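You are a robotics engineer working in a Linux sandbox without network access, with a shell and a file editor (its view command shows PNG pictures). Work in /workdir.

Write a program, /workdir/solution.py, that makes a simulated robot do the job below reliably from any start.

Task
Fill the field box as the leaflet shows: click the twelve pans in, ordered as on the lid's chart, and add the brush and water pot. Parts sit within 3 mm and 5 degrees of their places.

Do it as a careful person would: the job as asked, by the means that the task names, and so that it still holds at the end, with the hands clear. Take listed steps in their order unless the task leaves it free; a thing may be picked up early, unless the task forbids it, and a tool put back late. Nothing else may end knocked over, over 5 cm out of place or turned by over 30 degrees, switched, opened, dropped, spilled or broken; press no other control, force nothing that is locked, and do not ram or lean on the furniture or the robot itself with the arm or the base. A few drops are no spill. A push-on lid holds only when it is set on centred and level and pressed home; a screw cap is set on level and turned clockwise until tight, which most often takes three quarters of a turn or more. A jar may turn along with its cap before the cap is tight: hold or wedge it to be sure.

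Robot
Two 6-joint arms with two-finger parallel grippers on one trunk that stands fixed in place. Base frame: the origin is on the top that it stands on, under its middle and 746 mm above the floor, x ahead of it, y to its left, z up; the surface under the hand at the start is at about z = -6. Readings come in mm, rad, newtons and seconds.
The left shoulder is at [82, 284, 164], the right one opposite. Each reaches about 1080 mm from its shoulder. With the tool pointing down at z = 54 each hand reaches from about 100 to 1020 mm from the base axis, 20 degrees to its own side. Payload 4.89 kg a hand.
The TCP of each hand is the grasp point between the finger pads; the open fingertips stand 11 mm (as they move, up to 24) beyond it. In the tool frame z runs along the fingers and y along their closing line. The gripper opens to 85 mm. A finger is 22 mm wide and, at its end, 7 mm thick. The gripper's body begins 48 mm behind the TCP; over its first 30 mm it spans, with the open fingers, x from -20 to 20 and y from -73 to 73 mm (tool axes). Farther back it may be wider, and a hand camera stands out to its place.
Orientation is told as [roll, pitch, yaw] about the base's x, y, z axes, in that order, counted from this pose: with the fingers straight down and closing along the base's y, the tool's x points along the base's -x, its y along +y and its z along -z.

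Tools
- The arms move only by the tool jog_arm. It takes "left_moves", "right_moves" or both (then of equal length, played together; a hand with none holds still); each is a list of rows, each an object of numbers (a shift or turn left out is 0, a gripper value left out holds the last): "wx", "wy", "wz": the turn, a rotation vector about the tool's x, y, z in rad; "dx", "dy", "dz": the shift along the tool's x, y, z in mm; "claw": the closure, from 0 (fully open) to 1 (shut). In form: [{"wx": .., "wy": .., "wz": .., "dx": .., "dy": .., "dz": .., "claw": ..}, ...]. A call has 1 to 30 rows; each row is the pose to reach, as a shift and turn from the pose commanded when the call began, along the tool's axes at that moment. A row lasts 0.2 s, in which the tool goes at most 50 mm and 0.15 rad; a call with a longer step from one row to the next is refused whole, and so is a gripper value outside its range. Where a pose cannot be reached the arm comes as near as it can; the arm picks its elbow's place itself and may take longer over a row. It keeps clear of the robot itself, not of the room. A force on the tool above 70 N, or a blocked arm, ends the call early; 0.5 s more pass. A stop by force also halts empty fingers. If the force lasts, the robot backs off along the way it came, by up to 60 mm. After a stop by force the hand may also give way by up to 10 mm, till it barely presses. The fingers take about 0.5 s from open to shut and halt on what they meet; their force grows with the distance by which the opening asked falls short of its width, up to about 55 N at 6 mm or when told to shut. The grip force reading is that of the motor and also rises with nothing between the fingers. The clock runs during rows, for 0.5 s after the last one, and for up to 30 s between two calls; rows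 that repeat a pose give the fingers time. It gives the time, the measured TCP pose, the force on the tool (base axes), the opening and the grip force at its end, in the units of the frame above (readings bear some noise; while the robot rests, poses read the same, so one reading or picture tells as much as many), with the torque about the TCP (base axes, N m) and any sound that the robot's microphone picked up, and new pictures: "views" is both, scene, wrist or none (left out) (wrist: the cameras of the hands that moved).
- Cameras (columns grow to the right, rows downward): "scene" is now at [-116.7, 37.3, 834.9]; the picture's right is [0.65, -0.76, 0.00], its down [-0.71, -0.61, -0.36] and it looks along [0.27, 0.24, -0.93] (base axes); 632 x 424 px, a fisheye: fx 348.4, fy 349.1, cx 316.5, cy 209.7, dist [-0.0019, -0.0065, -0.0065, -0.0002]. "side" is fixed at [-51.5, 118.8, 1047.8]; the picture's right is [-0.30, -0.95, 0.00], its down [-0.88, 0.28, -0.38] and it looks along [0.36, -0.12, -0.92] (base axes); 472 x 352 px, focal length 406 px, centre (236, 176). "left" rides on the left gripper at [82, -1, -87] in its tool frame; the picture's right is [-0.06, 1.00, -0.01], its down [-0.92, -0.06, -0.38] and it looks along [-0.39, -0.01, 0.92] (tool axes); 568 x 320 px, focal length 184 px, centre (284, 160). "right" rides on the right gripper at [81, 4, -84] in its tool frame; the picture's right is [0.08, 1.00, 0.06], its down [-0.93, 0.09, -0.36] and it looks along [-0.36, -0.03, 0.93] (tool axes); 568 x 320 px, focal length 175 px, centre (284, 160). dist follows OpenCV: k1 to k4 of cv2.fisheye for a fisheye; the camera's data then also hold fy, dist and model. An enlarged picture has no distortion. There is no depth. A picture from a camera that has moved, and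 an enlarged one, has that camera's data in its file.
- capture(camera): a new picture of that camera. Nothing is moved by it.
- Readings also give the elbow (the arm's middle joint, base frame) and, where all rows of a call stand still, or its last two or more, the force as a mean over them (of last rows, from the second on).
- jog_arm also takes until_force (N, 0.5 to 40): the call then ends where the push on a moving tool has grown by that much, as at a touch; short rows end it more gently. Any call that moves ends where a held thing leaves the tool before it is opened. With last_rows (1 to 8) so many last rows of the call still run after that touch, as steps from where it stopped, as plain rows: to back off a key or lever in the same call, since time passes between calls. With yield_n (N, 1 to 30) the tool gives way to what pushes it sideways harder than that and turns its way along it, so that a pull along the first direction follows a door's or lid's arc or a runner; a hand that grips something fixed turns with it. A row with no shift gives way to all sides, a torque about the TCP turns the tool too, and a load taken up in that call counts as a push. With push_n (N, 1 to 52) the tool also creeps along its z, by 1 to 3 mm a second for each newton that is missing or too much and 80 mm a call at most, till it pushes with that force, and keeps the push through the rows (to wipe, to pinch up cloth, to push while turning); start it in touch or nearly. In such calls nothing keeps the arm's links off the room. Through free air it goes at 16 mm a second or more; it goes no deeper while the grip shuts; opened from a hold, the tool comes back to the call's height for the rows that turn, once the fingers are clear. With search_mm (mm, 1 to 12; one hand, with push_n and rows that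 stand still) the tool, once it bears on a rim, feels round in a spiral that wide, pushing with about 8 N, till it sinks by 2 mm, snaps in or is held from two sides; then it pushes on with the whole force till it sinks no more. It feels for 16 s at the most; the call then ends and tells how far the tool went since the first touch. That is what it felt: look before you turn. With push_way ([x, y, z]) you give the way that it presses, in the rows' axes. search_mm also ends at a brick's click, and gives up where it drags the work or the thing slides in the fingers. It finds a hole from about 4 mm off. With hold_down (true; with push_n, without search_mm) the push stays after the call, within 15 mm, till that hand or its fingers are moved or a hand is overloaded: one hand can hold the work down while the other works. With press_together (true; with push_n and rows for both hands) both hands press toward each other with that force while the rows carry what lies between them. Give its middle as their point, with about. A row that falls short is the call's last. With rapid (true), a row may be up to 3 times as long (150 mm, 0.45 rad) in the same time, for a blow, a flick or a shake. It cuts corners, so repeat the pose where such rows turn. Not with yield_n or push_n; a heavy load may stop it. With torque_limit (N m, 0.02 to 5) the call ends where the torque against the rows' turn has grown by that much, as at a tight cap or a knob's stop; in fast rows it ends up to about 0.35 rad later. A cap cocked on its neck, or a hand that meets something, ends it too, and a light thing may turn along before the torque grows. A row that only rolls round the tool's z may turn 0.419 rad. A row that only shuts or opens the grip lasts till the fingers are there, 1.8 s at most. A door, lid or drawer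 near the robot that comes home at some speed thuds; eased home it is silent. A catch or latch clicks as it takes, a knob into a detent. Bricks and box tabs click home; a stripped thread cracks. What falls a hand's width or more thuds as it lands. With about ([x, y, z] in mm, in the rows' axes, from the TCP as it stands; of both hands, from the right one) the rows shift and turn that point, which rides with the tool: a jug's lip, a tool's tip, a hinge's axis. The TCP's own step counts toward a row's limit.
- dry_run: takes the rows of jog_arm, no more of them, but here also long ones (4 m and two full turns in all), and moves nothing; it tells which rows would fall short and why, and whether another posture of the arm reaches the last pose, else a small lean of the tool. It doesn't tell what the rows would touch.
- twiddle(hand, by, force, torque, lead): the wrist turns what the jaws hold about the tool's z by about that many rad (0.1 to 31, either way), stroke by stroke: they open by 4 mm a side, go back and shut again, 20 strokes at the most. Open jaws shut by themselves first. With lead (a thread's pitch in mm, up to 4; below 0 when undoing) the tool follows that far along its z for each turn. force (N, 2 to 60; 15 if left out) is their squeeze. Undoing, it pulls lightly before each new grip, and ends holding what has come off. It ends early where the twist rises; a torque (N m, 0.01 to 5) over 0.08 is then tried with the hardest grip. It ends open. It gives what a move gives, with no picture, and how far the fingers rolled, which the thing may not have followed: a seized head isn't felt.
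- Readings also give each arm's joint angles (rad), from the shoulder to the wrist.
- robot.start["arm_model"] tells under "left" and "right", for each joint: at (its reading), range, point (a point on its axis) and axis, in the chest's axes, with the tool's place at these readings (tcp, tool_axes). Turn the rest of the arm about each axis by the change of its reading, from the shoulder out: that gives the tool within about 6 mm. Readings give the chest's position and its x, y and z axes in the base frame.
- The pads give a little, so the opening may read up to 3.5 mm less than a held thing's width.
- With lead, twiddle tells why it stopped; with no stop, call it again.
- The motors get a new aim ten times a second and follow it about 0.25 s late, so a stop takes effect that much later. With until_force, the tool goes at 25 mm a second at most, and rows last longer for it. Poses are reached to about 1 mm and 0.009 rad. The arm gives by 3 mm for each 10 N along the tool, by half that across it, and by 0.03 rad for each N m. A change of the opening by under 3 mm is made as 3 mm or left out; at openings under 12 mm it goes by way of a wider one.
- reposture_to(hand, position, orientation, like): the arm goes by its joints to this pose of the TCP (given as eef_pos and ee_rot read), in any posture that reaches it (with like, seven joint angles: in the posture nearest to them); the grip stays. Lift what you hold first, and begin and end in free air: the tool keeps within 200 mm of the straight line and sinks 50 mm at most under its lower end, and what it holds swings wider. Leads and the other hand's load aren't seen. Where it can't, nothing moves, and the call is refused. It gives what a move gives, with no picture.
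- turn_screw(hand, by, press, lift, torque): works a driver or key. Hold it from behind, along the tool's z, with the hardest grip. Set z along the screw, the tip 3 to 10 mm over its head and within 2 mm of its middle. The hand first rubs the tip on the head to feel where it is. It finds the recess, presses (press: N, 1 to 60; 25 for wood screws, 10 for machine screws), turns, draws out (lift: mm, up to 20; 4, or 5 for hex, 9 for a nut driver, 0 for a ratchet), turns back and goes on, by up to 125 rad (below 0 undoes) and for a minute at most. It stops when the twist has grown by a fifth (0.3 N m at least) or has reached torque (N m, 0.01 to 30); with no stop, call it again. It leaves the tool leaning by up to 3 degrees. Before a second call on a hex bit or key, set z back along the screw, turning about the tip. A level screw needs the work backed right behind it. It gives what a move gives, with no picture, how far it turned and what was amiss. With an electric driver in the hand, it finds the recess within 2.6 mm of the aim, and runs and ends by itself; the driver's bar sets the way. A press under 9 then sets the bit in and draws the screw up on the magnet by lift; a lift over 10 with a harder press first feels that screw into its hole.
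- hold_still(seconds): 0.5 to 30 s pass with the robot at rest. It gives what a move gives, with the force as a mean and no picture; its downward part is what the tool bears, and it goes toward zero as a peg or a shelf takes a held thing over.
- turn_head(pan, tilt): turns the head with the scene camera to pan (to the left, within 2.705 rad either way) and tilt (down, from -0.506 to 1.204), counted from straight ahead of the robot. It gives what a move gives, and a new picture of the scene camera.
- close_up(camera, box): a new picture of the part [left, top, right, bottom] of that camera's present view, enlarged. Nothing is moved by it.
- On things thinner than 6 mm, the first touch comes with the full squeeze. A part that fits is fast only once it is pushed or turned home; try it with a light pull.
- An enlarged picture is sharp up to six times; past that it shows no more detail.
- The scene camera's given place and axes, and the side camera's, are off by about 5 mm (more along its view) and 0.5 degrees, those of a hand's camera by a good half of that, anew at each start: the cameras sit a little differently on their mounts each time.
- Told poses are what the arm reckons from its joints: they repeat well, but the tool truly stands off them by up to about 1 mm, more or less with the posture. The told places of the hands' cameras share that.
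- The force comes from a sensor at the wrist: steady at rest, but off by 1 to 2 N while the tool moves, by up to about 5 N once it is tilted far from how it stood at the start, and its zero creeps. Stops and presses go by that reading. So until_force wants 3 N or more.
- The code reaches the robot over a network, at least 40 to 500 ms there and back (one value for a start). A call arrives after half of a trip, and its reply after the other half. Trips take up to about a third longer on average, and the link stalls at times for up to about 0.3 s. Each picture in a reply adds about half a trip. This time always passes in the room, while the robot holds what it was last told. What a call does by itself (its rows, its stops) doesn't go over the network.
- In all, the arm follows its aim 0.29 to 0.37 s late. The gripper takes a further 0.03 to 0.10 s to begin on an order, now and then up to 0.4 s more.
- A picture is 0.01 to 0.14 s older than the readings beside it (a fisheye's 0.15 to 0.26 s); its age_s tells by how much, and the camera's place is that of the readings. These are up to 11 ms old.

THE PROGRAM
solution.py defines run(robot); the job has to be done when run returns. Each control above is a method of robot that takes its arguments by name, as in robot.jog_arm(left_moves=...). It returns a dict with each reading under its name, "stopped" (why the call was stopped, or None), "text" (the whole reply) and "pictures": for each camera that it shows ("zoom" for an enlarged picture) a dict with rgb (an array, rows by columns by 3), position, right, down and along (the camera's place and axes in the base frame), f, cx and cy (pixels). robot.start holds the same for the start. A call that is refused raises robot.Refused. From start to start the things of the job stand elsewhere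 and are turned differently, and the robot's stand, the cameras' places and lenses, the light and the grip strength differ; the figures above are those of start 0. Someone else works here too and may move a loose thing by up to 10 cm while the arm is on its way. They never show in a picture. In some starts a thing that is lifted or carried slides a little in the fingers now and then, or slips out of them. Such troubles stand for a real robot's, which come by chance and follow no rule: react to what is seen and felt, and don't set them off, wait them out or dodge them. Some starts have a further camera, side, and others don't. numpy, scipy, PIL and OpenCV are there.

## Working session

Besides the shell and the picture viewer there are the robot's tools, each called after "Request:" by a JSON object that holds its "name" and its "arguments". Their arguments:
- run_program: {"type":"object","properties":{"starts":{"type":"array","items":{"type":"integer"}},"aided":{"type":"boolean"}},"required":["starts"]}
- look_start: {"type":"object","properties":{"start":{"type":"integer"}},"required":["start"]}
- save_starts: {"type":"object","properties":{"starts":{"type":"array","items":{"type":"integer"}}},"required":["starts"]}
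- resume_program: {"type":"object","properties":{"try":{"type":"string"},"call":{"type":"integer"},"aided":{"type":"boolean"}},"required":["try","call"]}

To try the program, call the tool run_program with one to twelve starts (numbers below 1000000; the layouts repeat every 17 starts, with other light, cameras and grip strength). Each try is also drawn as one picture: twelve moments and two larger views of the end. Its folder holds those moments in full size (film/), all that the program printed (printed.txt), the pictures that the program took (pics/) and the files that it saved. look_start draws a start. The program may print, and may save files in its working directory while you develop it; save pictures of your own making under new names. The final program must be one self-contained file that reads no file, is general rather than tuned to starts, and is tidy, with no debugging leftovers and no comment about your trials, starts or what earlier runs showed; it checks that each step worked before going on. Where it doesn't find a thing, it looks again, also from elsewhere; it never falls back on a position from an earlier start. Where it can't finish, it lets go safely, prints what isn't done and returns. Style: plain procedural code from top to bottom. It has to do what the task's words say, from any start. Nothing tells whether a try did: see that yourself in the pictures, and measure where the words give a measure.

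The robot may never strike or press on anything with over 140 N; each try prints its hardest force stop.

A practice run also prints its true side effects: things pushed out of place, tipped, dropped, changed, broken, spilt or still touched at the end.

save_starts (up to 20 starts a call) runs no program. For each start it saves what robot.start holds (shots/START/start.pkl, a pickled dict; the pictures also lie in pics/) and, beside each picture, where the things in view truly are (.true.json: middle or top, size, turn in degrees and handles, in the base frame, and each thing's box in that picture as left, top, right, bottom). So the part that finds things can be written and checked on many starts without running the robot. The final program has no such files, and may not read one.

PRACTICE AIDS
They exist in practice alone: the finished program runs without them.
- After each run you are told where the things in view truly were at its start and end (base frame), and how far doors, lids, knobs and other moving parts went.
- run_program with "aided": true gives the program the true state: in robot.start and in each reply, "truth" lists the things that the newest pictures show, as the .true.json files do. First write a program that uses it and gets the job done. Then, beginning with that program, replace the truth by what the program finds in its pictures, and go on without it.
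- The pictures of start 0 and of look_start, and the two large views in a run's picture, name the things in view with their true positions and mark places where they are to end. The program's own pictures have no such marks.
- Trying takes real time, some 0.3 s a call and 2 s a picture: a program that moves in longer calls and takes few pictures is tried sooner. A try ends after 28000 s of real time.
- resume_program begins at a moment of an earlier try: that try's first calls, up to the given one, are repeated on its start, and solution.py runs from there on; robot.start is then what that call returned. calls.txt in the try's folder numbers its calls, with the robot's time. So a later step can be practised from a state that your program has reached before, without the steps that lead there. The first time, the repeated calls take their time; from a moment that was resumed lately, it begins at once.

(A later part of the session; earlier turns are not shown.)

```bash
cd /workdir; cat dev/src/e_find.py
```

```text
def tiles(job):
    return [np.array([x, y, job.table]) for x in (150, 470) for y in (450, 150, -150, -450)]


def head_views(job):
    for hand in SIDE:
        park(job, hand)
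    return [look(job, 'scene', square(tile, 180)) for tile in tiles(job)]


def overviews(job):
    """Gives views of the table, each set with the stretch that it covers: from the head, then from the hands."""
    for _ in range(2):
        yield head_views(job), np.array([310, 0, job.table]), (330, 620)
        for x, y in product((190, 440), (330, 110, -110, -330)):
            hand = 'left' if y > 0 else 'right'
            tile, stand = np.array([x, y, job.table]), np.array([340, 0.75 * y, job.table + 330])
            if travel(job, hand, level_pose(stand, SIDE[hand] * (2.4 if x < 340 else 0.7)), WIDE):
                yield [look(job, hand, square(tile, 170))], tile, (200, 200)


def map_room(job, views):
    """Notes the leaflet, the table's ends and the clear stretches of its top."""
    for point, angle, _ in spot_leaflet(views, job.table):
        slope = [[190 * up, y, 265 * up] for up in np.linspace(0, 1, 23) for y in range(-210, 211, 15)]
        job.leaflet = placed(level_pose(point, angle), slope)
    for side in SIDE.values():
        for point, angle, _ in spot_table_edge(views, job.table, side):
            job.ends[side] = point, side * turn_z(angle)[:, 1]
    plan = plan_of(views, np.array([300, 0, job.table]), (220, 460), 3.0)
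    contrast = cv2.morphologyEx(np.log(plan.rgb + 25), cv2.MORPH_GRADIENT, np.ones((2, 2), np.uint8)).max(-1)
    job.clutter = plan.points[contrast > 0.12]


def forget(job, thing):
    job.things = [other for other in job.things if other is not thing]


def on_table(job, view, point):
    """Rules out what is printed on the leaflet and what lies beyond the table's ends."""
    return (cdist(np.linspace(point, view.origin, 100), job.leaflet).min() > 12
            and all((end - point) @ outward > 0 for end, outward in job.ends.values()))


def is_in_place(job, thing):
    return any(part.done and part.kind == thing.kind and apart(thing.pose, place_of(job, part)) < 9
               and (part.kind != 'pan' or thing.gaps[part.seat] < thing.gaps.min() + 0.15) for part in job.parts)


def doubts_on(job, thing):
    """How often a close look found no such thing there."""
    return sum(apart(thing.pose, other.pose) < 15 and (other.kind == thing.kind or {other.kind, thing.kind} < {*ROLLED})
               for other in job.doubts)


def notice(job, views, centre, half, kinds):
    """Adds the loose things in the views to those that are known, and gives them."""
    seen = []
    for kind in kinds:
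        for pose in FINDS[kind](views, centre, half, job.box[4]):
            view = best_view(views, pose[:3])
            thing = SimpleNamespace(kind=kind, pose=pose, gaps=colour_gaps(job, view, pose), rims=NOWHERE)
            if (on_table(job, view, pose[:3]) and not is_in_place(job, thing) and doubts_on(job, thing) < 2
                    and all(apart(pose, other.pose) > 12 for other in seen)):
                seen.append(thing)
    job.things = seen + [old for old in job.things
                         if all(old.kind != new.kind or apart(old.pose, new.pose) > 20 for new in seen)]
    return seen


def tumbled_pans(job, views, seeds, yaw):
    """The blocks round the seeds that are none of the known pans, each with its score, the best first."""
    s = job.box[4]
    known = [thing.pose for thing in job.things if thing.kind != 'brush']
    known += [place_of(job, part) for part in job.parts if part.done]
    known = np.vstack([NOWHERE] + [placed(pose, [0, 0, -5]) for pose in known])
    floor = job.table + 4 * over_box(job, seeds).all()
    return [(as_tumbled(middle, turn, yaw, s), score) for middle, turn, score in zip(*fit_blocks(views, seeds, floor, s))
            if cdist([middle], known).min() > 8 and cdist([middle[:2]], seeds[:, :2]).min() < 5]


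def notice_tumbled(job, views):
    """Looks for a tumbled pan where the head's views have changed, and adds it to the known things."""
    found = []
    for view, earlier, tile in zip(views, job.earlier.views, tiles(job)):
        now, then = (plan_of([one], tile + [0, 0, 14], (175, 165), 3.0) for one in (view, earlier))
        change = np.log((now.rgb + 25) / (then.rgb + 25))
        change = abs(change - np.median(change, (0, 1))).max(-1)
        seeds = now.points[cv2.blur(np.minimum(change, 0.3), (4, 4)) > 0.09]
        if len(seeds):
            found += [(thing, score - 0.1 * doubts_on(job, thing))
                      for thing, score in tumbled_pans(job, [view], seeds, 0) if on_table(job, view, thing.pose[:3])]
    thing, score = max(found, key=lambda pair: pair[1], default=(None, 0))
    if score > 0.27:
        job.things.append(thing)


def match(job, part):
    """The known thing that belongs in this place. The pans are shared out among all the empty seats at once."""
    things = [thing for thing in job.things if thing.kind == part.kind]
    if part.kind != 'pan' or not things:
        return next(iter(things), None)
    empty = [other.seat for other in job.parts if other.kind == 'pan' and not other.done]
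    gaps = np.array([thing.gaps[empty] for thing in things])
    for row, column in zip(*linear_sum_assignment(np.minimum(gaps, 0.5) ** 2)):
        if empty[column] == part.seat and gaps[row, column] < 0.4:
            return things[row]
    return None


def wanted(job, part):
    """The known thing that belongs in this place, or else a tumbled pan, which may turn out to."""
    return match(job, part) or next((thing for thing in job.things if thing.kind in ROLLED and part.kind == 'pan'), None)


def search(job, part):
    """Looks round till the part is found. A pan must be plainly of the right colour, or all the others be found too."""
    def found():
        thing = wanted(job, part)
        return thing and (thing.kind != 'pan' or thing.gaps[part.seat] < min(np.sort(thing.gaps)[1] - 0.1, 0.15)
                          or all(match(job, other) for other in job.parts if other.kind == 'pan' and not other.done))

    if not found():
        for views, centre, half in overviews(job):
            if views[0].camera == 'scene':
                map_room(job, views)
                follow_box(job, views)
            notice(job, views, centre, half, UPRIGHT)
            if views[0].camera == 'scene' and part.kind == 'pan' and not wanted(job, part):
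                notice_tumbled(job, views)
            if found():
                break
    if not wanted(job, part):
        raise RuntimeError(f'the {part.name} is nowhere to be seen')
    return wanted(job, part)


def follow_box(job, views, reach=130, scales=None):
    """Takes up the box's new pose if the views show that it was moved; tells whether they show it."""
    angles = job.box[3] + np.radians(np.arange(-44, 45, 2))
    spot = spot_box(views, job.box[:3], (reach + 200, reach + 200), angles, scales or job.box[4:])
    if spot:
        job.box = np.r_[spot[0], spot[1], spot[3]]
    return spot is not None


def sight_box(job, hand, facing, height, opening=None):
    """Goes over the box and measures it, following it if it was moved; gives the view of it, or None."""
    gauged = hand in job.gauge
    slack = [9, 9, 0.3, 0.1, 0] if gauged else [9, 9, 0, 0.1, 0.05]
    if gauged:
        job.box[[2, 4]] = job.gauge[hand]
    for _ in range(4):
        middle = level_pose(job.box[:3], job.box[3] + facing)
        camera_back = job.box[4] * (83 - 25 * abs(np.sin(facing))) - 10
        stand = chained(middle, level_pose([job.lens[hand].origin[0] - camera_back, 0, height], 0))
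        if not travel(job, hand, stand, opening):
            return None
        view = look(job, hand, in_box(job.box, rectangle(103, 78, 2, 0)[0]))
        values, hits = fit_box([view], job.box, slack)
        if (hits < 18 or not gauged) and follow_box(job, [view], 0, None if gauged else SIZES):
            values, hits = fit_box([view], job.box, slack)
        if hits >= (10 if gauged else 20) and apart(values, middle) < 12:
            job.box = np.r_[values[:2], job.box[2], values[3:5]]
            return view
        if travel(job, hand, raised(stand, 230 - height)):
            follow_box(job, [look(job, hand, square(job.box[:3], 300))])
    return None


def calibrate(job, hand):
    """Finds how the hand's camera sits, from three views of the box and a touch on its plate, and reads the chart.

    Fails if the box is moved meanwhile.
    """
    views, boxes = [], []
    for facing, height in ((np.pi / 2, 230), (0, 100), (np.pi, 100)):
        views.append(sight_box(job, hand, facing, height, WIDE))
        boxes.append(job.box)
        if not views[-1]:
            return False
    box = (boxes[1] + boxes[2]) / 2
    guess = np.r_[box, (box - boxes[1])[:3] @ views[1].axes, 0, 0, 0]
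    values, hits = fit_box(views, guess, [9, 9, 9, 0.1, 0.05, 4, 4, 4, 0.01, 0.01, 0.01])
    box, fix = values[:5], values[5:]
    if hits < 20 or np.linalg.norm(fix[:3]) > 15 or not SIZES[0] < box[4] < SIZES[-1]:
        return False
    chart = look(job, hand, in_box(box, rectangle(85, 60, 2, 0)[0] + [0, 130, 0]))
    job.chart[hand] = read_chart([corrected(chart, fix)], box)
    plate = raised(level_pose(in_box(box, [-12, 0, -1]), box[3] + np.pi), fingertip(0))
    shift(job, hand, raised(plate, 35), 0)
    error = lower(job, hand, raised(plate, -15), 1.2) - 15
    shift(job, hand, raised(plate, HOVER), settle=0)
    if abs(error) > 12 or not sight_box(job, hand, np.pi, 100, WIDE) or apart(job.box, boxes[2]) > 2:
        return False
    job.box = box + [0, 0, error, 0, 0]
    job.fix[hand] = fix + np.r_[error * views[0].axes[2], 0, 0, 0]
    job.gauge[hand] = job.box[[2, 4]]
    job.table = job.box[2] - 6 * job.box[4]
    return True


def find_box(job):
    for views, centre, half in overviews(job):
        if views[0].camera == 'scene':
            map_room(job, views)
        spot = spot_box(views, centre, half, np.radians(np.arange(-180, 180, 3)), SIZES[1:-1])
        if spot:
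            job.box = np.r_[spot[0], spot[1], spot[3]]
            return
    raise RuntimeError('the box is nowhere to be seen')


def set_up(job):
    """Clears the view, finds the box, brings the three cameras into agreement on it and takes stock."""
    for hand in sorted(SIDE, key=lambda hand: -SIDE[hand] * job.pose[hand][1]):
        move(job, hand, [np.r_[job.pose[hand][:2], 350, job.pose[hand][3:]]], WIDE, settle=0)
    for hand in sorted(SIDE, key=lambda hand: SIDE[hand] * job.pose[hand][1]):
        move(job, hand, [rest_pose(hand)])
    job.lens['scene'] = as_view(job.robot.turn_head(pan=0, tilt=1.15)['pictures']['scene'])
    for _ in range(4):
        find_box(job)
        if all(hand in job.fix or calibrate(job, hand) for hand in SIDE):
            break
    else:
        raise RuntimeError('the box could not be measured')
    views = head_views(job)
    spot = spot_box(views, job.box[:3], (220, 220), job.box[3:4], job.box[4:])
    if spot and apart(spot[0], job.box) < 30:
        job.fix['scene'] = np.r_[(job.box[:3] - spot[0]) @ views[0].axes, 0, 0, 0]
        views = [corrected(view, job.fix['scene']) for view in views]
    map_room(job, views)
    follow_box(job, views)
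    job.chart['scene'] = read_chart(views, job.box)
    notice(job, views, np.array([310, 0, job.table]), (330, 620), UPRIGHT)
    job.earlier = SimpleNamespace(views=views, box=job.box)
```

```bash
cd /workdir; cat dev/src/f_job.py
```

```text
def grip_on(job, part, thing, hand, turn, lean, slide, spare):
    """One way to take the thing. It is direct if, so held, it can go into the box or, if it has tumbled, be rolled."""
    shape, s = SHAPES[thing.kind], job.box[4]
    crosswise = thing.kind != 'pot' and abs(np.sin(turn)) > 0.5
    width = s * (np.ptp(shape.ends) if crosswise else shape.width)
    along = slide - 13 * lean
    if thing.kind in ROLLED:
        direct = turn == 0 and lean < 0 and slide == -5 and np.hypot(*thing.pose[3:5]) < 0.3
    else:
        direct = not (crosswise or lean or slide)
        along += direct * part.off_centre * (SIDE[hand] if thing.kind == 'pan' else np.cos(turn))
    depth = shape.grip_depth * s - 9 * abs(lean)
    tips = chained(chained(thing.pose, level_pose([0, 0, 0], turn)), np.array([along, 0, -depth, 0, lean, 0]))
    pose = chained(tips, level_pose([0, 0, fingertip(width)], 0))
    return SimpleNamespace(hand=hand, pose=pose, width=width, direct=direct, lean=lean, slide=slide, spare=spare)


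def approach(job, part, thing):
    """Chooses the best grip within reach and takes the open hand above it."""
    points = obstacles(job, thing)

    def cost(grip):
        arm_room = min(arm_gap(job, grip.hand, raised(grip.pose, up), points) for up in (0, HOVER))
        finger_room = finger_gap(grip.pose, grip.width + grip.spare, np.vstack([points, thing.rims]))
        swing = abs(unwound(job, grip.hand, grip.pose)[5] - job.pose[grip.hand][5])
        misses = [np.cos(grip.pose[5] - pose[5]) ** 2 + np.allclose(grip.pose[3:], pose[3:], atol=0.15)
                  for pose in job.missed if apart(pose, grip.pose) < 25]
        return (3 * (not grip.direct) + 3 * abs(grip.lean) + (grip.slide != 0) - 0.2 * grip.spare + 0.1 * swing
                + 0.5 * (job.busy != grip.hand) + np.clip(-SIDE[grip.hand] * thing.pose[1] / 80, 0, 2)
                + 0.5 * max(5 - arm_room, 0) + 2 * max(1.5 - finger_room, 0) + 6 * (finger_room < -1)
                + 2 * sum(misses))

    shape = SHAPES[thing.kind]
    turns = np.linspace(0, 2 * np.pi, shape.turns, endpoint=False)
    grips = [grip_on(job, part, thing, *choice) for choice in product(SIDE, turns, LEANS, shape.slides, (10, 4))]
    for grip in sorted(grips, key=cost):
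        if travel(job, grip.hand, raised(grip.pose, HOVER), WIDE, [grip.pose]):
            return grip
    raise RuntimeError(f'the {part.name} is out of reach')


def rims_near(job, view, thing, half):
    """Points on the trays' rims round the thing. A tray's outline is its foot from outside, its rim from inside."""
    known = np.vstack([obstacles(job) - [0, 0, down] for down in (0, 5, 10)]
                      + [share * outline_of(job, other.kind, other.pose) + (1 - share) * other.pose[:3]
                         for other in job.things for share in (0.2, 0.6)])
    rims = []
    for height, side in ((job.table, -1), (job.table + TRAY_RIM, 1)):
        plan = plan_of([view], np.r_[thing.pose[:2], height], (half, half), 1.0)
        warmth = cv2.GaussianBlur(np.log((plan.rgb[..., 0] + 8) / (plan.rgb[..., 2] + 8)), (0, 0), 1)
        slope = np.stack([*np.gradient(warmth)[::-1], 0 * warmth], -1)
        steep = np.linalg.norm(slope, axis=-1)
        edge = plan.seen & (steep > 0.09) & (side * (slope * (plan.points - view.origin)).sum(-1) > 0)
        points, outward = plan.points[edge], slope[edge] / steep[edge][:, None]
        new = (cdist(points, on_level(view, project(view, known), height)).min(1) > 4) & ~over_box(job, points)
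        rims += [points[new], points[new] - 4 * outward[new]]
    return np.vstack(rims) * [1, 1, 0] + [0, 0, job.table + TRAY_RIM]


def ground_under(job, thing):
    """Points on the table, the tray or the box's floor round the thing."""
    foot = chained(thing.pose, level_pose([0, 0, -SHAPES[thing.kind].height * job.box[4]], 0))
    height = min(outline_of(job, thing.kind, foot)[:, 2].min(), job.box[2])
    return np.r_[foot[:2], height] + np.array(list(product(range(-30, 31, 3), range(-30, 31, 3), [0])))


def measure_upright(job, views, thing):
    sight = views[-1].origin - thing.pose[:3]
    slack = [5, 5, 10, 0.3 * (thing.kind == 'pan'), 0.3, 0.2]
    fits = [FITS[thing.kind](views, thing.pose + level_pose(sight * up / sight[2], 0), slack, job.box[4])
            for up in (0, 8, 16)]
    thing.pose, quality = max(fits, key=lambda fit: fit[1])
    if quality < 0.55:
        forget(job, thing)
        return None
    return thing


def measure_tumbled(job, hand, views, thing):
    """Takes more views from all round, and fits a block to them."""
    yaw = job.pose[hand][5]
    for turn in (1.6, 3.1, -1.6):
        stand = level_pose(thing.pose[:3] + [0, 0, HOVER + 20], yaw + turn)
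        if arm_gap(job, hand, stand, job.leaflet) > 10 and travel(job, hand, stand):
            views = views + [look(job, hand, thing.pose[:3] + circle(70))]
    seeds = np.r_[thing.pose[:2], job.table] + np.array(list(product(*[range(-12, 13, 4)] * 2, range(6, 27, 5))))
    for found, score in tumbled_pans(job, views, seeds, thing.pose[5]):
        if score > 0.2:
            job.things.append(found)
            return found
    return None


def inspect(job, hand, thing):
    """Measures the thing under the hand from two sides or more; gives None if it is not there."""
    above, views = job.pose[hand], []
    half = 110 if thing.kind == 'brush' else 70
    stands = [chained(above, level_pose([0, aside, 0], 0)) for aside in (-45, 45)]
    for stand in sorted(stands, key=lambda stand: -min(arm_gap(job, hand, stand, job.leaflet), 40) - stand[2]):
        if travel(job, hand, stand):
            views.append(look(job, hand, thing.pose[:3] + circle(half)))
            break
    travel(job, hand, above)
    views.append(look(job, hand, thing.pose[:3] + circle(half)))
    forget(job, thing)
    kind, reach = ('pan', 18) if thing.kind in ROLLED else (thing.kind, 30)
    seen = notice(job, views[-1:], np.r_[thing.pose[:2], job.table], (half, half), [kind])
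    found = min(seen, key=lambda other: apart(other.pose, thing.pose), default=None)
    if found and apart(found.pose, thing.pose) < reach:
        found = measure_upright(job, views, found)
    else:
        found = measure_tumbled(job, hand, views, thing) if thing.kind in ROLLED else None
    if not found:
        job.doubts.append(thing)
        return None
    if found.kind != 'brush' and np.hypot(*found.pose[3:5]) < 0.13:
        found.pose[3:5] = 0
    found.rims = np.vstack([rims_near(job, views[-1], found, half - 25), ground_under(job, found)])
    return found


def pick_up(job, part, thing):
    """Looks at the thing closely and lifts it; tells whether it is in the hand."""
    thing = inspect(job, approach(job, part, thing).hand, thing)
    if not thing or wanted(job, part) is not thing:
        return False
    grip = approach(job, part, thing)
    hand = grip.hand
    shift(job, hand, chained(grip.pose, level_pose([0, 0, 30], 0)), grip.width + grip.spare)
    short = lower(job, hand, grip.pose, 3)
    if short < 2:
        shift(job, hand, raised(grip.pose, short + 0.5 if job.reading['stopped'] else 0), grip.width - SQUEEZE)
    if short >= 2 or abs(width_of(job, hand) - grip.width) > 2.2:
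        job.missed.append(grip.pose)
        let_go(job, hand, grip.width + grip.spare)
        return False
    job.held = SimpleNamespace(thing=thing, grip=grip, pose=chained(inverse(job.pose[hand]), thing.pose))
    forget(job, thing)
    shift(job, hand, raised(grip.pose, HOVER), step=20, settle=0)
    return still_held(job)


def still_held(job):
    if job.held and width_of(job, job.held.grip.hand) < job.held.grip.width - 2.4:
        job.held = None
    return job.held is not None


def let_go(job, hand, opening):
    shift(job, hand, job.pose[hand], opening)
    job.held = None
    shift(job, hand, raised(job.pose[hand], HOVER), step=15, settle=0)


def measure_held(job):
    """Looks how the thing sits in the fingers; tells whether it could be made out."""
    hand, kind = job.held.grip.hand, job.held.thing.kind
    tool = job.pose[hand]
    guess = chained(tool, job.held.pose)
    view = look(job, hand, guess[:3] + circle(25 - SHAPES[kind].ends[0]))
    slack = [4, 4, 0.3, 0, 0.005, 0.05] if kind == 'brush' else [4, 4, 6, 0.02, 0.3, 0.05]
    pose, quality = FITS[kind]([view], guess, slack, job.box[4])
    if quality > 0.55:
        job.held.pose = chained(inverse(tool), pose)
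    return quality > 0.55


def tool_for(job, pose):
    """The tool's pose that puts the held thing at this pose, or at one that looks the same."""
    hand, kind = job.held.grip.hand, job.held.thing.kind
    turns = np.linspace(0, 2 * np.pi, {'pan': 2, 'brush': 1, 'pot': 72}[kind], endpoint=False)
    tools = [chained(chained(pose, level_pose([0, 0, 0], turn)), inverse(job.held.pose)) for turn in turns]
    return max(tools, key=lambda tool: SIDE[hand] * np.cos(tool[5] - pose[5]))


def set_down(job, part):
    """Puts the held thing on a clear spot where a direct grip can take it, and rolls it on if it has tumbled."""
    hand, thing = job.held.grip.hand, job.held.thing
    shape, points = SHAPES[thing.kind], obstacles(job)
    clutter = np.vstack([points, job.clutter])[:, :2]
    roll = ROLL * (thing.kind in ROLLED and job.held.grip.direct)
    height = job.table + job.box[4] * (shape.height * np.cos(roll) + shape.ends[1] * np.sin(roll))
    job.awkward.append(thing.pose)
    options = []
    for x, y, yaw in product(range(180, 441, 20), range(-300, 301, 20), np.arange(4) * np.pi / 2):
        spot = level_pose([x, y, height], yaw)
        if min(apart(spot, shoulder) for shoulder in job.shoulder.values()) < 290 or over_box(job, spot[:3]):
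            continue
        goal = chained(spot + [0, 0, 0, 0, roll, 0], inverse(job.held.pose))
        there = SimpleNamespace(kind=thing.kind, pose=spot)
        again = grip_on(job, part, there, hand, 0, -0.35 * (thing.kind in ROLLED), 0, 0).pose
        room = cdist(outline_of(job, thing.kind, spot)[::4, :2], clutter).min()
        arm_room = min(arm_gap(job, hand, pose, points) for pose in (goal, again))
        swing = abs(unwound(job, hand, goal)[5] - job.pose[hand][5])
        cost = (max(30 - room, 0) + max(15 - arm_room, 0) + 0.02 * np.hypot(x - 330, y - SIDE[hand] * 150)
                + 0.5 * swing + 5 * sum(apart(spot, pose) < 30 for pose in job.awkward))
        options.append((cost, yaw, goal, again))
    for _, yaw, goal, again in sorted(options, key=lambda option: option[0])[:60]:
        if travel(job, hand, raised(goal, HOVER), onward=[goal, again]):
            if lower(job, hand, raised(goal, -6), 3) < 20 and still_held(job):
                thing.pose, thing.rims = level_pose(placed(job.pose[hand], job.held.pose[:3]), yaw), NOWHERE
                thing.kind = ROLLED[thing.kind] if roll else thing.kind
                job.things.insert(0, thing)
                let_go(job, hand, width_of(job, hand) + 10)
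                return
            shift(job, hand, raised(goal, HOVER), settle=0)
        if not still_held(job):
            return
    raise RuntimeError('there is no clear spot to set a part down')


def press_home(job, part, goal):
    """Lowers the part into its place and presses, a pan till it clicks; tells whether it is home."""
    hand = job.held.grip.hand
    job.heard = ''
    if not shift(job, hand, raised(goal, 16)):
        return False
    unloaded = force_on(job, hand)
    on_edge = lower(job, hand, raised(goal, -4), 1.5) > 7
    if part.kind == 'pan':
        shift(job, hand, job.pose[hand], 0, settle=1)
    elif part.kind == 'pot' and on_edge:
        shift(job, hand, job.pose[hand], push_n=8, search_mm=5)
    aim = job.pose[hand][:3]
    for _ in range(16):
        sunk = job.pose[hand][2] - goal[2] < 3.5
        force = force_on(job, hand) - unloaded
        enough = 15 if not sunk else 60 if part.kind == 'pan' else 0
        if 'snap' in job.heard or not still_held(job) or force[2] > enough:
            break
        # The arm bends sideways under the load, so each step also gives way to the side force.
        step = np.r_[force[:2] / 6, -2.2]
        shift(job, hand, job.pose[hand] + level_pose(step, 0), settle=0)
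        aim = job.pose[hand][:3] if job.reading['stopped'] else aim + step
    shift(job, hand, job.pose[hand] + level_pose(job.pose[hand][:3] - aim, 0), step=4, settle=0)
    return 'snap' in job.heard if part.kind == 'pan' else sunk


def put_in(job, part):
    """Carries the held part to its place and seats it, or else sets it down to be taken anew."""
    hand = job.held.grip.hand
    for _ in range(2 if job.held.grip.direct and job.held.thing.kind == part.kind else 0):
        goal = tool_for(job, place_of(job, part))
        height = goal[2] - job.box[2] + HOVER - 5
        if not (sight_box(job, hand, goal[5] - job.box[3], height) and still_held(job) and measure_held(job)):
            break
        goal = tool_for(job, place_of(job, part))
        depth = place_of(job, part)[2] - goal[2] + fingertip(job.held.grip.width) + 11 * abs(goal[4])
        if abs(goal[3:5]).max() > 0.15 or not 0.45 < depth / SHAPES[part.kind].grip_depth / job.box[4] < 1.58:
            break
        if shift(job, hand, raised(goal, 35), settle=0) and press_home(job, part, goal):
            let_go(job, hand, width_of(job, hand) + 6)
            return True
        shift(job, hand, np.r_[job.pose[hand][:2], goal[2] + HOVER, job.pose[hand][3:]], step=15)
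        if not still_held(job):
            break
    if still_held(job):
        set_down(job, part)
    return False


def check(job, parts):
    """Looks whether these parts sit in their places."""
    hand = job.busy or 'right'
    if not sight_box(job, hand, np.pi * (hand == 'right'), 100, WIDE):
        raise RuntimeError('the box is not to be seen any more')
    for part in parts:
        place = place_of(job, part)
        if part.kind == 'pot':
            travel(job, hand, job.pose[hand] + level_pose(place[:3] - job.box[:3], 0))
        view = look(job, hand, place[:3] + circle(25 - SHAPES[part.kind].ends[0]))
        pose, quality = FITS[part.kind]([view], place, [3, 3, 0.5, 0.02, 0.05, 0.1], job.box[4])
        miss = chained(inverse(place), pose)
        part.done = quality > 0.55 and np.linalg.norm(miss[:3]) < 2.5 and np.linalg.norm(miss[3:]) < 0.08


def fill_in(job, part):
    """Brings the part into its place, however often it has to be looked for and taken anew."""
    job.missed, job.awkward, job.doubts = [], [], []
    if apart(job.box, job.earlier.box) > 4:
        job.earlier = SimpleNamespace(views=head_views(job), box=job.box)
    for _ in range(25):
        if pick_up(job, part, search(job, part)) and put_in(job, part):
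            check(job, [part])
        if part.done:
            return
    raise RuntimeError(f'the {part.name} would not go in')


def list_parts():
    """The parts in the leaflet's order, each with its place in the box."""
    parts = [dict(kind='pan', name=f'pan {column + 1} of the {"back" if row > 0 else "front"} row', seat=seat,
                  place=[(column - 2.5) * 23.6, 30.2 * row, 11], off_centre=OFF_CENTRE[column])
             for seat, (row, column) in enumerate(SEATS)]
    parts.append(dict(kind='brush', name='brush', place=[-20.2, 0, 12.7], off_centre=8))
    parts.append(dict(kind='pot', name='water pot', place=[114.7, 0, 31.6], off_centre=0))
    return [SimpleNamespace(done=False, **part) for part in parts]


def begin(robot):
    job = SimpleNamespace(robot=robot, reading=robot.start, heard='', parts=list_parts(), things=[], held=None,
                          busy=None, box=None, table=0.0, leaflet=NOWHERE, missed=[], awkward=[], doubts=[], earlier=None,
                          clutter=None, ends={},
                          pose={}, shoulder={}, lens={}, fix={}, gauge={}, chart={})
    for hand in SIDE:
        job.pose[hand] = read_pose(job, hand)
        job.shoulder[hand] = np.add(robot.start['chest position'], robot.start['arm_model'][hand]['point'][0])
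        view = as_view(robot.start['pictures'].get(hand) or robot.capture(camera=hand)['pictures'][hand])
        axes = tool_axes(job.pose[hand])
        view.origin, view.axes = axes.T @ (view.origin - job.pose[hand][:3]), axes.T @ view.axes
        job.lens[hand] = view
    return job


def run(robot):
    job = begin(robot)
    try:
        set_up(job)
        for part in job.parts:
            fill_in(job, part)
        check(job, job.parts)
    except (RuntimeError, robot.Refused) as trouble:
        print('Stopped:', trouble)
    for hand in SIDE:
        park(job, hand)
    missing = [part.name for part in job.parts if not part.done]
    print('Not in place: ' + ', '.join(missing) if missing else 'The field box is filled.')
```

```bash
cd /workdir; cat dev/debug.py dev/x_inj.py dev/build.sh dev/lg.sh dev/rec.sh dev/sm.py; ls; ls dev
```

```text
import time as _time, pickle as _pickle
np.set_printoptions(suppress=True, precision=2, linewidth=250, floatmode='maxprec')
_LOG = open('log.txt', 'w'); _T = {}; _J = []; _N = [0]; _PICS = [0]
def _log(*a): print(_N[0], *a, file=_LOG, flush=True)
def _f(v):
    if isinstance(v, np.ndarray): return '[' + ' '.join(f'{x:.1f}' if i < 3 else f'{x:.3f}' for i, x in enumerate(v.ravel()[:11])) + ']'
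    if isinstance(v, (float, np.floating)): return f'{v:.2f}'
    if isinstance(v, (tuple, list)): return '(' + ', '.join(map(_f, v)) + ')'
    if isinstance(v, SimpleNamespace):
        d = vars(v)
        if 'robot' in d: return ''
        if 'rgb' in d: return f"view{d.get('call', '')}"
        if 'name' in d: return v.name
        if 'rims' in d: return f'{v.kind}{_f(v.pose)}' + (f'#{v.gaps.argmin()}:{v.gaps.min():.2f}/{np.sort(v.gaps)[1]:.2f}' if v.kind == 'pan' else '') + _err(v.kind, v.pose)
        if 'slide' in d: return f'grip {v.hand} w{v.width:.0f} yaw {v.pose[5]:.2f} lean {v.lean} slide {v.slide} sp {v.spare} {v.direct}'
    return str(v)[:30]
def _err(kind, pose):
    c = placed(pose, _J[0].box[4] * np.array({'pan': [0, 0, -5.2], 'brush': [20.2, 0, 0], 'pot': [0, 0, -15.6], 'back': [0, 0, -5.2], 'flank': [0, 0, -9.5], 'end': [0, 0, -15]}[kind]))
    ts = [t for n, t in _T.items() if n.endswith('pan' if kind in ROLLED else kind)]
    if not ts: return ''
    t = min(ts, key=lambda t: np.linalg.norm(c - t['centre']))
    return f" ERR {t['name'][:6]} {_f(c - t['centre'])} {np.degrees(wrap(pose[5] - np.radians(t['yaw']), np.pi if kind == 'pan' else 2 * np.pi)):.0f} tilt {t['tilt']}"
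def _wrap(name, before=False, extra=None):
    fn = globals()[name]
    def g(*a, **k):
        if before: _log('>', name, *map(_f, a))
        t = _time.process_time(); r = fn(*a, **k); t = _time.process_time() - t
        _log(name, *map(_f, a), '->', _f(r), extra(a, r) if extra else '', f'({t:.1f}s)' if t > 2 and not before else '')
        return r
    globals()[name] = g
for _n in 'approach inspect press_home lower'.split(): _wrap(_n)
for _n in 'fill_in set_down put_in pick_up'.split(): _wrap(_n, _n in ('fill_in', 'set_down'))
for _n in 'sight_box follow_box find_box'.split(): _wrap(_n, extra=lambda a, r: _f(a[0].box))
_wrap('calibrate', extra=lambda a, r: _f(a[0].box) + _f(a[0].fix.get(a[1])))
_wrap('map_room', extra=lambda a, r: _f(a[0].leaflet[14:15]) + _f(list(a[0].ends.values())) + str(len(a[0].clutter)))
_wrap('check', extra=lambda a, r: str([p.done for p in a[1]]).replace('np.', ''))
_wrap('measure_held', extra=lambda a, r: _f(a[0].held.pose))
_notice = notice
def notice(job, views, *a):
    r = _notice(job, views, *a); _log('notice', _f(views[:1]), len(r), *['\n      ' + _f(t) for t in r]); return r
for _k in FITS:
    def _g(views, guess, slack, s, k=_k, fn=FITS[_k]):
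        r = fn(views, guess, slack, s); _FITS.append((k, [v.call for v in views], guess, slack, s, r, dict(_T))); _log('   fit', k, _f(views), 'moved', _f(chained(inverse(guess), r[0])), 'q', _f(r[1]), _err(k, r[0])); return r
    FITS[_k] = _g
_look = look
def look(job, cam, pts):
    v = _look(job, cam, pts); v.call = _N[0]; _VIEWS[v.call] = (_PICS[0], {k: x for k, x in vars(v).items() if k != 'rgb'}, None if job.box is None else job.box.copy(), job.table); _PICS[0] += 1; return v
_FITS = []; _VIEWS = {}; _V = [0]
_press = press_home
def press_home(*a):
    _V[0] = 1
    try: return _press(*a)
    finally: _V[0] = 0
_begin = begin
def begin(robot):
    job = _begin(robot); _J.append(job)
    class Spy:
        def __getattr__(s, n):
            def f(**k):
                _N[0] += 1; r = getattr(robot, n)(**k)
                for t in r.get('truth', []): _T[t['name']] = t
                h = 'left' if 'left_moves' in k else 'right'
                if n == 'dry_run' and 'fall short' in r['text']: _log('   dry', r['text'][27:90].replace('\n', ' '))
                if 'search_mm' in k: _log('SEARCH', r['text'][:300].replace('\n', ' '))
                if n == 'jog_arm':
                    F = r[h + '_wrist_force']
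                    if r['stopped'] or r.get('heard') or np.linalg.norm(F) > 4 or _V[0]:
                        _log('   jog', h, r[h + '_eef_pos'], F, r[h + '_width'], str(r.get('heard') or '').upper(), 'touch' if 'as much as' in str(r['stopped']) else 'STOP ' + r['stopped'][:130] if r['stopped'] else '')
                return r
            return f
    job.robot = Spy(); return job
_run = run
def run(robot):
    try: _run(robot)
    finally: _pickle.dump(_VIEWS, open('views.pkl', 'wb')); _pickle.dump(_FITS, open('fits.pkl', 'wb'))

_still = still_held
def still_held(job):
    held = job.held; r = _still(job)
    if held and not r:
        _log('LOST', held.thing.kind, _f(job.pose[held.grip.hand]), 'from', _f(held.thing.pose), 'boxXY', _f((job.pose[held.grip.hand][:3] - job.box[:3]) @ turn_z(job.box[3])))
    return r
_fill = fill_in
_NAMES = dict(zip([(r, c) for r in (1, -1) for c in range(6)], 'primrose,marigold,vermilion,magenta,violet,cobalt,turquoise,leaf green,buff,sepia,slate,lamp black'.split(',')))
def _true(part): return _T.get({'brush': 'travel brush', 'pot': 'steel water pot'}.get(part.kind) or _NAMES[SEATS[part.seat]] + ' paint pan')
_nt = notice_tumbled
def notice_tumbled(job, views):
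    t = _time.process_time(); _nt(job, views); _log('notice_tumbled', _f(views[:1]), _f([t for t in job.things if t.kind in ROLLED]), f'({_time.process_time() - t:.0f}s)', 'TRUE', [(n[:5], t['centre'], t['tilt']) for n, t in _T.items() if n.endswith('pan') and t['tilt'] > 8])
_tp = tumbled_pans
def tumbled_pans(job, views, seeds, yaw):
    r = _tp(job, views, seeds, yaw)
    if r and (r[0][1] > 0.25 or len(views) > 1): _log('   blocks', _f(views), len(seeds), _f(r[0]))
    return r
_pick = pick_up
def pick_up(job, *a):
    n = len(job.missed); r = _pick(job, *a)
    if len(job.missed) > n: _log('MISSED')
    if r: _log('   width', width_of(job, job.busy), _f(job.held.grip.width), job.reading[job.busy + '_grasp_force'])
    return r
_let = let_go
def let_go(job, hand, *a):
    _log('   let_go width', width_of(job, hand)); return _let(job, hand, *a)
_move = move; _LEAF = [None]
def move(job, hand, goals, *a, **k):
    P = split_way(job.pose[hand], goals, 25, 0.15)
    G = np.array([(lambda b, r: cdist(b, job.leaflet).min(1) - r)(*arm_balls(job, hand, p)) for p in P])
    if G.min() < 3: _log('   TIGHT', hand, f'{G.min():.0f} ball', G.min(0).argmin(), _f(P[G.min(1).argmin()]))
    t = _T.get('field box leaflet')
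    if t and t['centre'] != _LEAF[0]:
        if _LEAF[0]: _log('LEAFLET MOVED', _LEAF[0], t['centre'])
        _LEAF[0] = t['centre']
    return _move(job, hand, goals, *a, **k)

_rng = np.random.default_rng(); _DROPPED = []; _put2 = put_in
def put_in(job, part):
    if part.name in _DROPPED or part.kind not in _KINDS: return _put2(job, part)
    _DROPPED.append(part.name); h = job.held.grip.hand
    for _ in range(30):
        pose = np.r_[in_box(job.box, [_rng.uniform(-80, 80), _rng.uniform(-55, 55), 80]), 0, _rng.uniform(1.2, 1.6) if part.kind == 'pan' else _rng.uniform(0, 0.3), _rng.uniform(-3.1, 3.1)]
        if arm_gap(job, h, pose, obstacles(job)) > 3 and travel(job, h, raised(pose * [1, 1, 1, 1, 0, 1], 20), onward=[pose]):
            shift(job, h, pose); shift(job, h, pose, WIDE); shift(job, h, raised(pose * [1, 1, 1, 1, 0, 1], 20), 0)
            _log('INJECT'); still_held(job); return False
    return _put2(job, part)
_KINDS = ('pan',)
cd /workdir/dev; if [ "$1" = final ]; then cat src/*.py > ../solution.py; else cat src/*.py debug.py $1 > ../solution.py; fi; python3 -m py_compile ../solution.py; wc -l ../solution.py
# lg.sh run from to
awk -v a=$2 -v b=$3 '/^[0-9]/{n=$1} n>=a && n<=b' /workdir/runs/$1/log.txt | grep -v '^      ' | grep -v ' dry ' | grep -v 'map_room' | sed 's/(view[0-9]*, view[0-9]*, view.*view[0-9]*)/(scene)/; s/ of the / /; s/ row//; s/0\.000/0/g; s/^\([0-9]* approach\).*->/\1/; s/^\([0-9]* inspect\).*->/\1/; s/  */ /g' | cut -c1-${4:-150}
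# rec.sh run from to : recovery-related lines only
sh /workdir/dev/lg.sh $1 $2 $3 400 | grep 'approach\|inspect\|tumbled\|blocks\|MISSED\|INJECT\|LOST\|STOP\|> fill_in\|press_home\|check.*False\|lower.* 3 ->\|DRAG' | sed 's/\(tumbled\).*(\([0-9]*s\))/\1 \2/; s/lower \(left\|right\) \[\([^ ]* [^ ]*\) [^]]*\] 3 ->/lower \2 >/; s/view//g; s/approach grip/a/; s/inspect/I/; s/ lean / l/; s/ slide / s/; s/ yaw / /; s/ERR [a-z ]*\[/E[/; s/press_home.*->/press/' | awk '/ a (left|right)/{if(p=="I")print; p="a"; next} {p=$2; print}' | cut -c1-${4:-130}
import re,sys,glob
# one-line summary of unusual events per run
for f in sorted(glob.glob('/workdir/runs/'+sys.argv[1]+'/log.txt'),key=lambda f:int(re.search(r'start(\d+)',f)[1])):
    L=open(f).read().split('\n'); ev=[]
    for l in L:
        n=l.split(' ')[0]
        if 'LOST' in l: ev.append(n+':LOST')
        elif ' STOP ' in l and 'held thing left' not in l: ev.append(n+':STOP')
        elif re.search(r'press_home.*-> False',l): ev.append(n+':press')
        elif re.search(r' inspect.*-> None',l): ev.append(n+':gone')
        elif re.search(r'measure_held.*-> False',l): ev.append(n+':held')
        elif re.search(r'sight_box.*-> None',l): ev.append(n+':sight')
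        elif re.search(r'calibrate.*-> False',l): ev.append(n+':cal')
        elif re.search(r' check .*False',l): ev.append(n+':check')
        elif 'LEAFLET' in l: ev.append(n+':LEAFLET')
        elif 'TIGHT' in l and int(l.split()[3])<-5: ev.append(n+':t'+l.split()[3])
        elif 'MISSED' in l: ev.append(n+':miss')
        elif '> set_down' in l: ev.append('r')
    print(f.split('/')[-2],L[-2].split(' ')[0],*ev)
__pycache__
dev
pics
runs
shots
solution.py
start0
a.png
b.png
build.sh
cal.pkl
col.pkl
data.py
debug.py
drops.py
e1.py
e2.py
e3.py
e4.py
e5.py
e6.py
e7.py
ed.py
fit0.py
last.sh
lg.sh
lib.py
lib2.py
m1.png
m2.png
m3.png
mean.npy
mont.py
o1
o2
ortho.py
press.py
pv.py
rec.sh
sm.py
src
src_v0
src_v1
src_v2
summ.py
summ2.py
summ3.py
t.py
t2.py
t3.py
t4.py
t5.py
t6.py
t7.py
t8.py
t9.py
x0.pkl
x_drop.py
x_few.py
x_inj.py
x_pot.py
```

```bash
cd /workdir; sh dev/rec.sh 030_start16 485 900 | cut -c1-170 | head -90
```

```text
485 blocks (478) 494 (flank[59.1 540.8 20.8 0.072 0.257 -0.026] E[-226.4 142.6 10.2] -70 tilt 0, 0.35)
485 blocks (479) 894 (flank[258.2 52.5 18.9 -0.246 0.206 1.565] E[-2.4 18.5 1.4] -3 tilt 0, 0.39)
485 blocks (480) 431 (back[213.0 -98.4 15.3 -0.121 0.265 0.861] E[0.5 1.1 -0.9] 179 tilt 12, 0.44)
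485 blocks (481) 1223 (flank[47.3 -451.6 18.5 -0.390 -0.474 0.191] E[-278.9 -162.5 2.3] 70 tilt 0, 0.37)
485 blocks (483) 721 (flank[410.4 48.8 21.5 0.213 0.263 0.250] E[46.5 -110.8 4.1] 80 tilt 0, 0.40)
485 blocks (484) 769 (back[405.3 -135.1 11.3 -0.011 0.422 0.059] E[-2.0 101.7 -1.7] 88 tilt 0, 0.35)
485 notice_tumbled 12s TRUE [('magen', [212.0, -101.0, 11.0], 12)]
503 blocks (scene) 245 (back[211.7 -98.7 16.3 -0.163 0.183 0.857] E[-0.3 1.0 0.0] 179 tilt 12, 0.31)
503 I back[211.7 -98.7 16.3 -0.163 0.183 0.857] E[-0.3 1.0 0.0] 179 tilt 12 (5.6s)
505 a right w20 -0.75 l0.35 s0 sp 10 False 
507 lower 214.5 -96.4 > -0.29 
512 lower 264.3 199.9 > 13.00 
525 I pan[263.8 200.1 12.8 0 0 1.572]#2:0.04/0.38 E[-0.2 0.1 -0.6] 0 tilt 0 
527 a left w31 1.57 l0 s0 sp 10 True 
529 lower 263.8 196.1 > -0.66 
544 press True 
550 > fill_in pan 3 back
560 I pan[407.9 -293.0 12.9 0 0 2.128]#3:0.06/0.29 E[0.9 0.0 -0.5] -0 tilt 0 
562 a right w31 -1.01 l0 s0 sp 10 True 
564 lower 407.9 -293.0 > -0.09 
571 INJECT
571 LOST pan [222.3 48.7 105.5 -0.003 -0.002 -0.592] from [407.9 -293.0 12.9 0 0 2.128] boxXY [-81.0 -8.2 103.7]
589 I None 
601 a left w20 -0.60 l0.35 s-5 sp 10 False 
607 I None 
617 blocks (610) 642 (flank[61.9 551.6 21.9 0.538 0.244 0.172] E[-224.0 157.2 12.6] -59 tilt 0, 0.35)
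617 blocks (611) 1038 (back[240.1 34.3 14.5 -0.672 -0.446 1.123] E[3.0 0.5 -5.3] 5 tilt 36, 0.45)
617 blocks (612) 454 (flank[264.6 -36.1 19.0 0.215 0.189 -1.477] E[0.6 8.9 1.4] -178 tilt 0, 0.36)
617 blocks (613) 476 (back[220.0 -517.7 19.0 -0.400 0.311 0.125] E[-112.2 -228.0 6.2] 66 tilt 0, 0.33)
617 blocks (615) 790 (flank[412.6 48.4 17.9 0.187 0.228 0.238] E[49.0 -111.3 0.4] 80 tilt 0, 0.44)
617 blocks (616) 1094 (back[392.0 -38.4 14.8 -0.342 0.483 1.479] E[127.6 2.0 2.2] -8 tilt 0, 0.36)
617 blocks (617) 103 (flank[429.3 -286.6 18.9 -0.333 0.402 -0.231] E[20.0 -51.9 2.2] 72 tilt 0, 0.26)
617 notice_tumbled 12s TRUE [('vermi', [241.0, 34.0, 16.0], 36)]
635 blocks (scene) 245 (back[236.9 33.2 18.6 -0.564 -0.436 1.050] E[-0.6 -0.6 -1.6] 1 tilt 36, 0.32)
635 I back[236.9 33.2 18.6 -0.564 -0.436 1.050] E[-0.6 -0.6 -1.6] 1 tilt 36 (5.3s)
637 a left w20 2.68 l-0.7 s5 sp 4 False 
639 lower 226.3 31.4 > 13.06 
641 MISSED
660 blocks (scene) 245 (back[237.4 32.4 19.8 -0.537 -0.476 1.073] E[-0.1 -1.0 -0.3] 2 tilt 36, 0.27)
660 I back[237.4 32.4 19.8 -0.537 -0.476 1.073] E[-0.1 -1.0 -0.3] 2 tilt 36 (5.4s)
662 a left w20 -0.42 l0.7 s-5 sp 4 False 
664 lower 226.9 29.5 > 11.89 
666 MISSED
684 blocks (scene) 245 (back[236.8 32.9 18.5 -0.506 -0.481 1.073] E[-0.9 -0.4 -1.7] 2 tilt 36, 0.35)
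684 I back[236.8 32.9 18.5 -0.506 -0.481 1.073] E[-0.9 -0.4 -1.7] 2 tilt 36 (4.4s)
686 a left w31 -2.39 l-0.7 s-5 sp 4 False 
688 lower 230.6 39.4 > -0.82 
```

```bash
cd /workdir; awk '/^[0-9]/{n=$1} n>=686 && n<=720' runs/030_start16/log.txt | cut -c1-170 | head -40; tail -5 runs/030_start16/log.txt | cut -c1-200; sh dev/lg.sh 030_start16 128 172 170 | head -50
```

```text
686 approach  pan 3 of the back row back[236.8 32.9 18.5 -0.506 -0.481 1.073] ERR vermil [-0.9 -0.4 -1.7] 2 tilt 36 -> grip left w31 yaw -2.39 lean -0.7 slide -5 sp 4 Fal
688 lower  left [230.6 39.4 37.3 0.449 -0.146 -2.389] 3 -> -0.82  
690 pick_up  pan 3 of the back row back[237.4 32.4 19.8 -0.537 -0.476 1.073] ERR primro [-22.1 1.0 7.7] -32 tilt 0 -> True  (4.9s)
690    width 31.5 31.37 20.8
690 > set_down  pan 3 of the back row
691    dry  row 6, 7 (row 6: the arm would meet the robot's body; short by
692    dry  row 6, 7 (row 6: the arm would meet the robot's body; short by
693    dry  row 6, 7 (row 6: the arm would meet the robot's body; short by
694    dry  row 5, 6, 7 (row 5: the arm would meet the robot's body; short
695    dry  row 5, 6, 7 (row 5: the arm would meet the robot's body; short
696    dry  row 5, 6, 7 (row 5: the arm would meet the robot's body; short
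697    dry  row 5, 6, 7 (row 5: the arm would meet the robot's body; short
698    dry  row 5, 6, 7 (row 5: the arm would meet the robot's body; short
699    dry  row 5, 6, 7 (row 5: the arm would meet the robot's body; short
700    dry  row 6, 7 (row 6: the arm would meet the robot's body; short by
701    dry  row 6, 7 (row 6: the arm would meet the robot's body; short by
702    dry  row 6, 7 (row 6: the arm would meet the robot's body; short by
703    dry  row 4, 5, 6, 7 (row 4: the arm would meet the robot's body; sh
704    dry  row 4, 5, 6, 7 (row 4: the arm would meet the robot's body; sh
705    dry  row 4, 5, 6, 7 (row 4: the arm would meet the robot's body; sh
706    dry  row 6, 7 (row 6: the arm would meet the robot's body; short by
707    dry  row 6, 7 (row 6: the arm would meet the robot's body; short by
708    dry  row 6, 7 (row 6: the arm would meet the robot's body; short by
709    dry  row 3, 4, 5, 6, 7 (row 3: the arm would meet the robot's body;
710    dry  row 3, 4, 5, 6, 7 (row 3: the arm would meet the robot's body;
711    dry  row 2, 3, 4, 5, 6, 7 (row 2: the arm would meet the robot's bo
712    dry  row 4, 5, 6, 7 (row 4: the arm would meet the robot's body; sh
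713    dry  row 4, 5, 6, 7 (row 4: the arm would meet the robot's body; sh
714    dry  row 4, 5, 6, 7 (row 4: the arm would meet the robot's body; sh
715    dry  row 6, 7 (row 6: the arm would meet the robot's body; short by
716    dry  row 6, 7 (row 6: the arm would meet the robot's body; short by
717    dry  row 6, 7 (row 6: the arm would meet the robot's body; short by
718    dry  row 6, 7 (row 6: the arm would meet the robot's body; short by
719    dry  row 6, 7 (row 6: the arm would meet the robot's body; short by
720    dry  row 6, 7 (row 6: the arm would meet the robot's body; short by
866    dry  row 4, 5, 6, 7, 8, 9 (row 4: the arm would meet the robot's bo
867    dry  row 4, 5, 6, 7, 8, 9 (row 4: the arm would meet the robot's bo
868    dry  row 9, 10 (row 9: the arm would meet the robot's body; short b
869    dry  row 9, 10 (row 9: the arm would meet the robot's body; short b
870    dry  row 9, 10 (row 9: the arm would meet the robot's body; short b
132 notice (view132) 2 
132 fit pan (view129, view132) moved [1.4 0.0 -2.5 0.005 0.060 0.003] q 1.00 ERR primro [-0.1 0.1 -0.6] -0 tilt 0
132 fit pan (view129, view132) moved [5.5 0.2 -10.4 0.008 0.061 0.005] q 1.00 ERR primro [-0.1 0.0 -0.5] -0 tilt 0
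132 fit pan (view129, view132) moved [9.8 0.3 -18.5 0.004 0.061 0.004] q 1.00 ERR primro [-0.1 0.0 -0.6] -0 tilt 0
132 inspect pan[152.3 -8.9 5.8 0 0 0.346]#0:0.12/0.21 ERR primro [0.3 0.1 -0.6] -0 tilt 0 
134 approach grip left w31 yaw 0.35 lean 0 slide 0 sp 10 True 
136 jog left [149.0, -10.4, 32.9] [-0.3, 0.6, 0.6] 41.1 touch
136 lower left [148.5 -10.2 24.1 0 0 0.346] 3 -> 8.85 
136 let_go width 41.1
138 pick_up pan 1 back pan[152.0 -7.6 9.2 0 0 0.346]#0:0.10/0.27 ERR primro [0.0 1.4 2.8] -0 tilt 0 -> False 
138 MISSED
143 approach grip right w31 yaw -2.80 lean 0 slide 0 sp 10 True 
149 notice (view149) 2 
149 fit pan (view146, view149) moved [-0.6 -0.0 -1.5 -0.001 -0.043 -0.004] q 1.00 ERR primro [-0.1 0.6 0.4] -0 tilt 0
149 fit pan (view146, view149) moved [-4.3 -0.3 -9.6 -0.001 -0.043 -0.004] q 1.00 ERR primro [-0.1 0.6 0.4] -0 tilt 0
149 fit pan (view146, view149) moved [-7.9 -0.5 -17.6 -0.001 -0.044 -0.004] q 1.00 ERR primro [-0.1 0.6 0.4] -0 tilt 0
149 inspect pan[151.7 -8.4 6.9 0 0 0.342]#0:0.12/0.20 ERR primro [-0.3 0.6 0.4] -0 tilt 0 
151 approach grip right w31 yaw -2.80 lean 0 slide 0 sp 10 True 
153 jog right [148.1, -9.7, 33.1] [1.1, 0.2, 0.2] 40.8 touch
153 lower right [147.9 -9.8 25.1 0 0 -2.800] 3 -> 7.96 
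153 let_go width 40.8
155 pick_up pan 1 back pan[152.3 -8.9 5.8 0 0 0.346]#0:0.12/0.21 ERR primro [0.3 0.1 -0.6] -0 tilt 0 -> False 
155 MISSED
157 approach grip right w31 yaw -2.80 lean 0 slide 0 sp 10 True 
163 notice (view163) 2 
163 fit pan (view160, view163) moved [-0.9 -0.1 -1.9 0.005 -0.048 0.001] q 1.00 ERR primro [-0.4 0.5 0.3] -0 tilt 0
163 fit pan (view160, view163) moved [-4.6 -0.3 -9.8 0.002 -0.049 0.001] q 1.00 ERR primro [-0.4 0.5 0.4] -0 tilt 0
163 fit pan (view160, view163) moved [-8.2 -0.5 -17.8 0.004 -0.049 0.001] q 1.00 ERR primro [-0.4 0.5 0.3] -0 tilt 0
163 inspect pan[151.4 -8.6 6.7 0 0 0.342]#0:0.12/0.20 ERR primro [-0.6 0.4 0.3] -0 tilt 0 
165 approach grip right w31 yaw -2.80 lean 0 slide 0 sp 10 True 
167 lower right [147.6 -9.9 25.0 0 0 -2.799] 3 -> -0.18 
169 pick_up pan 1 back pan[151.7 -8.4 6.9 0 0 0.342]#0:0.12/0.20 ERR sepia [32.7 27.6 0.4] 78 tilt 0 -> True 
169 width 31.5 31.35 19.4
172 sight_box right 3.14 79.89 -> view172 [234.2 -30.5 2.4 -1.523 1.045] 
```

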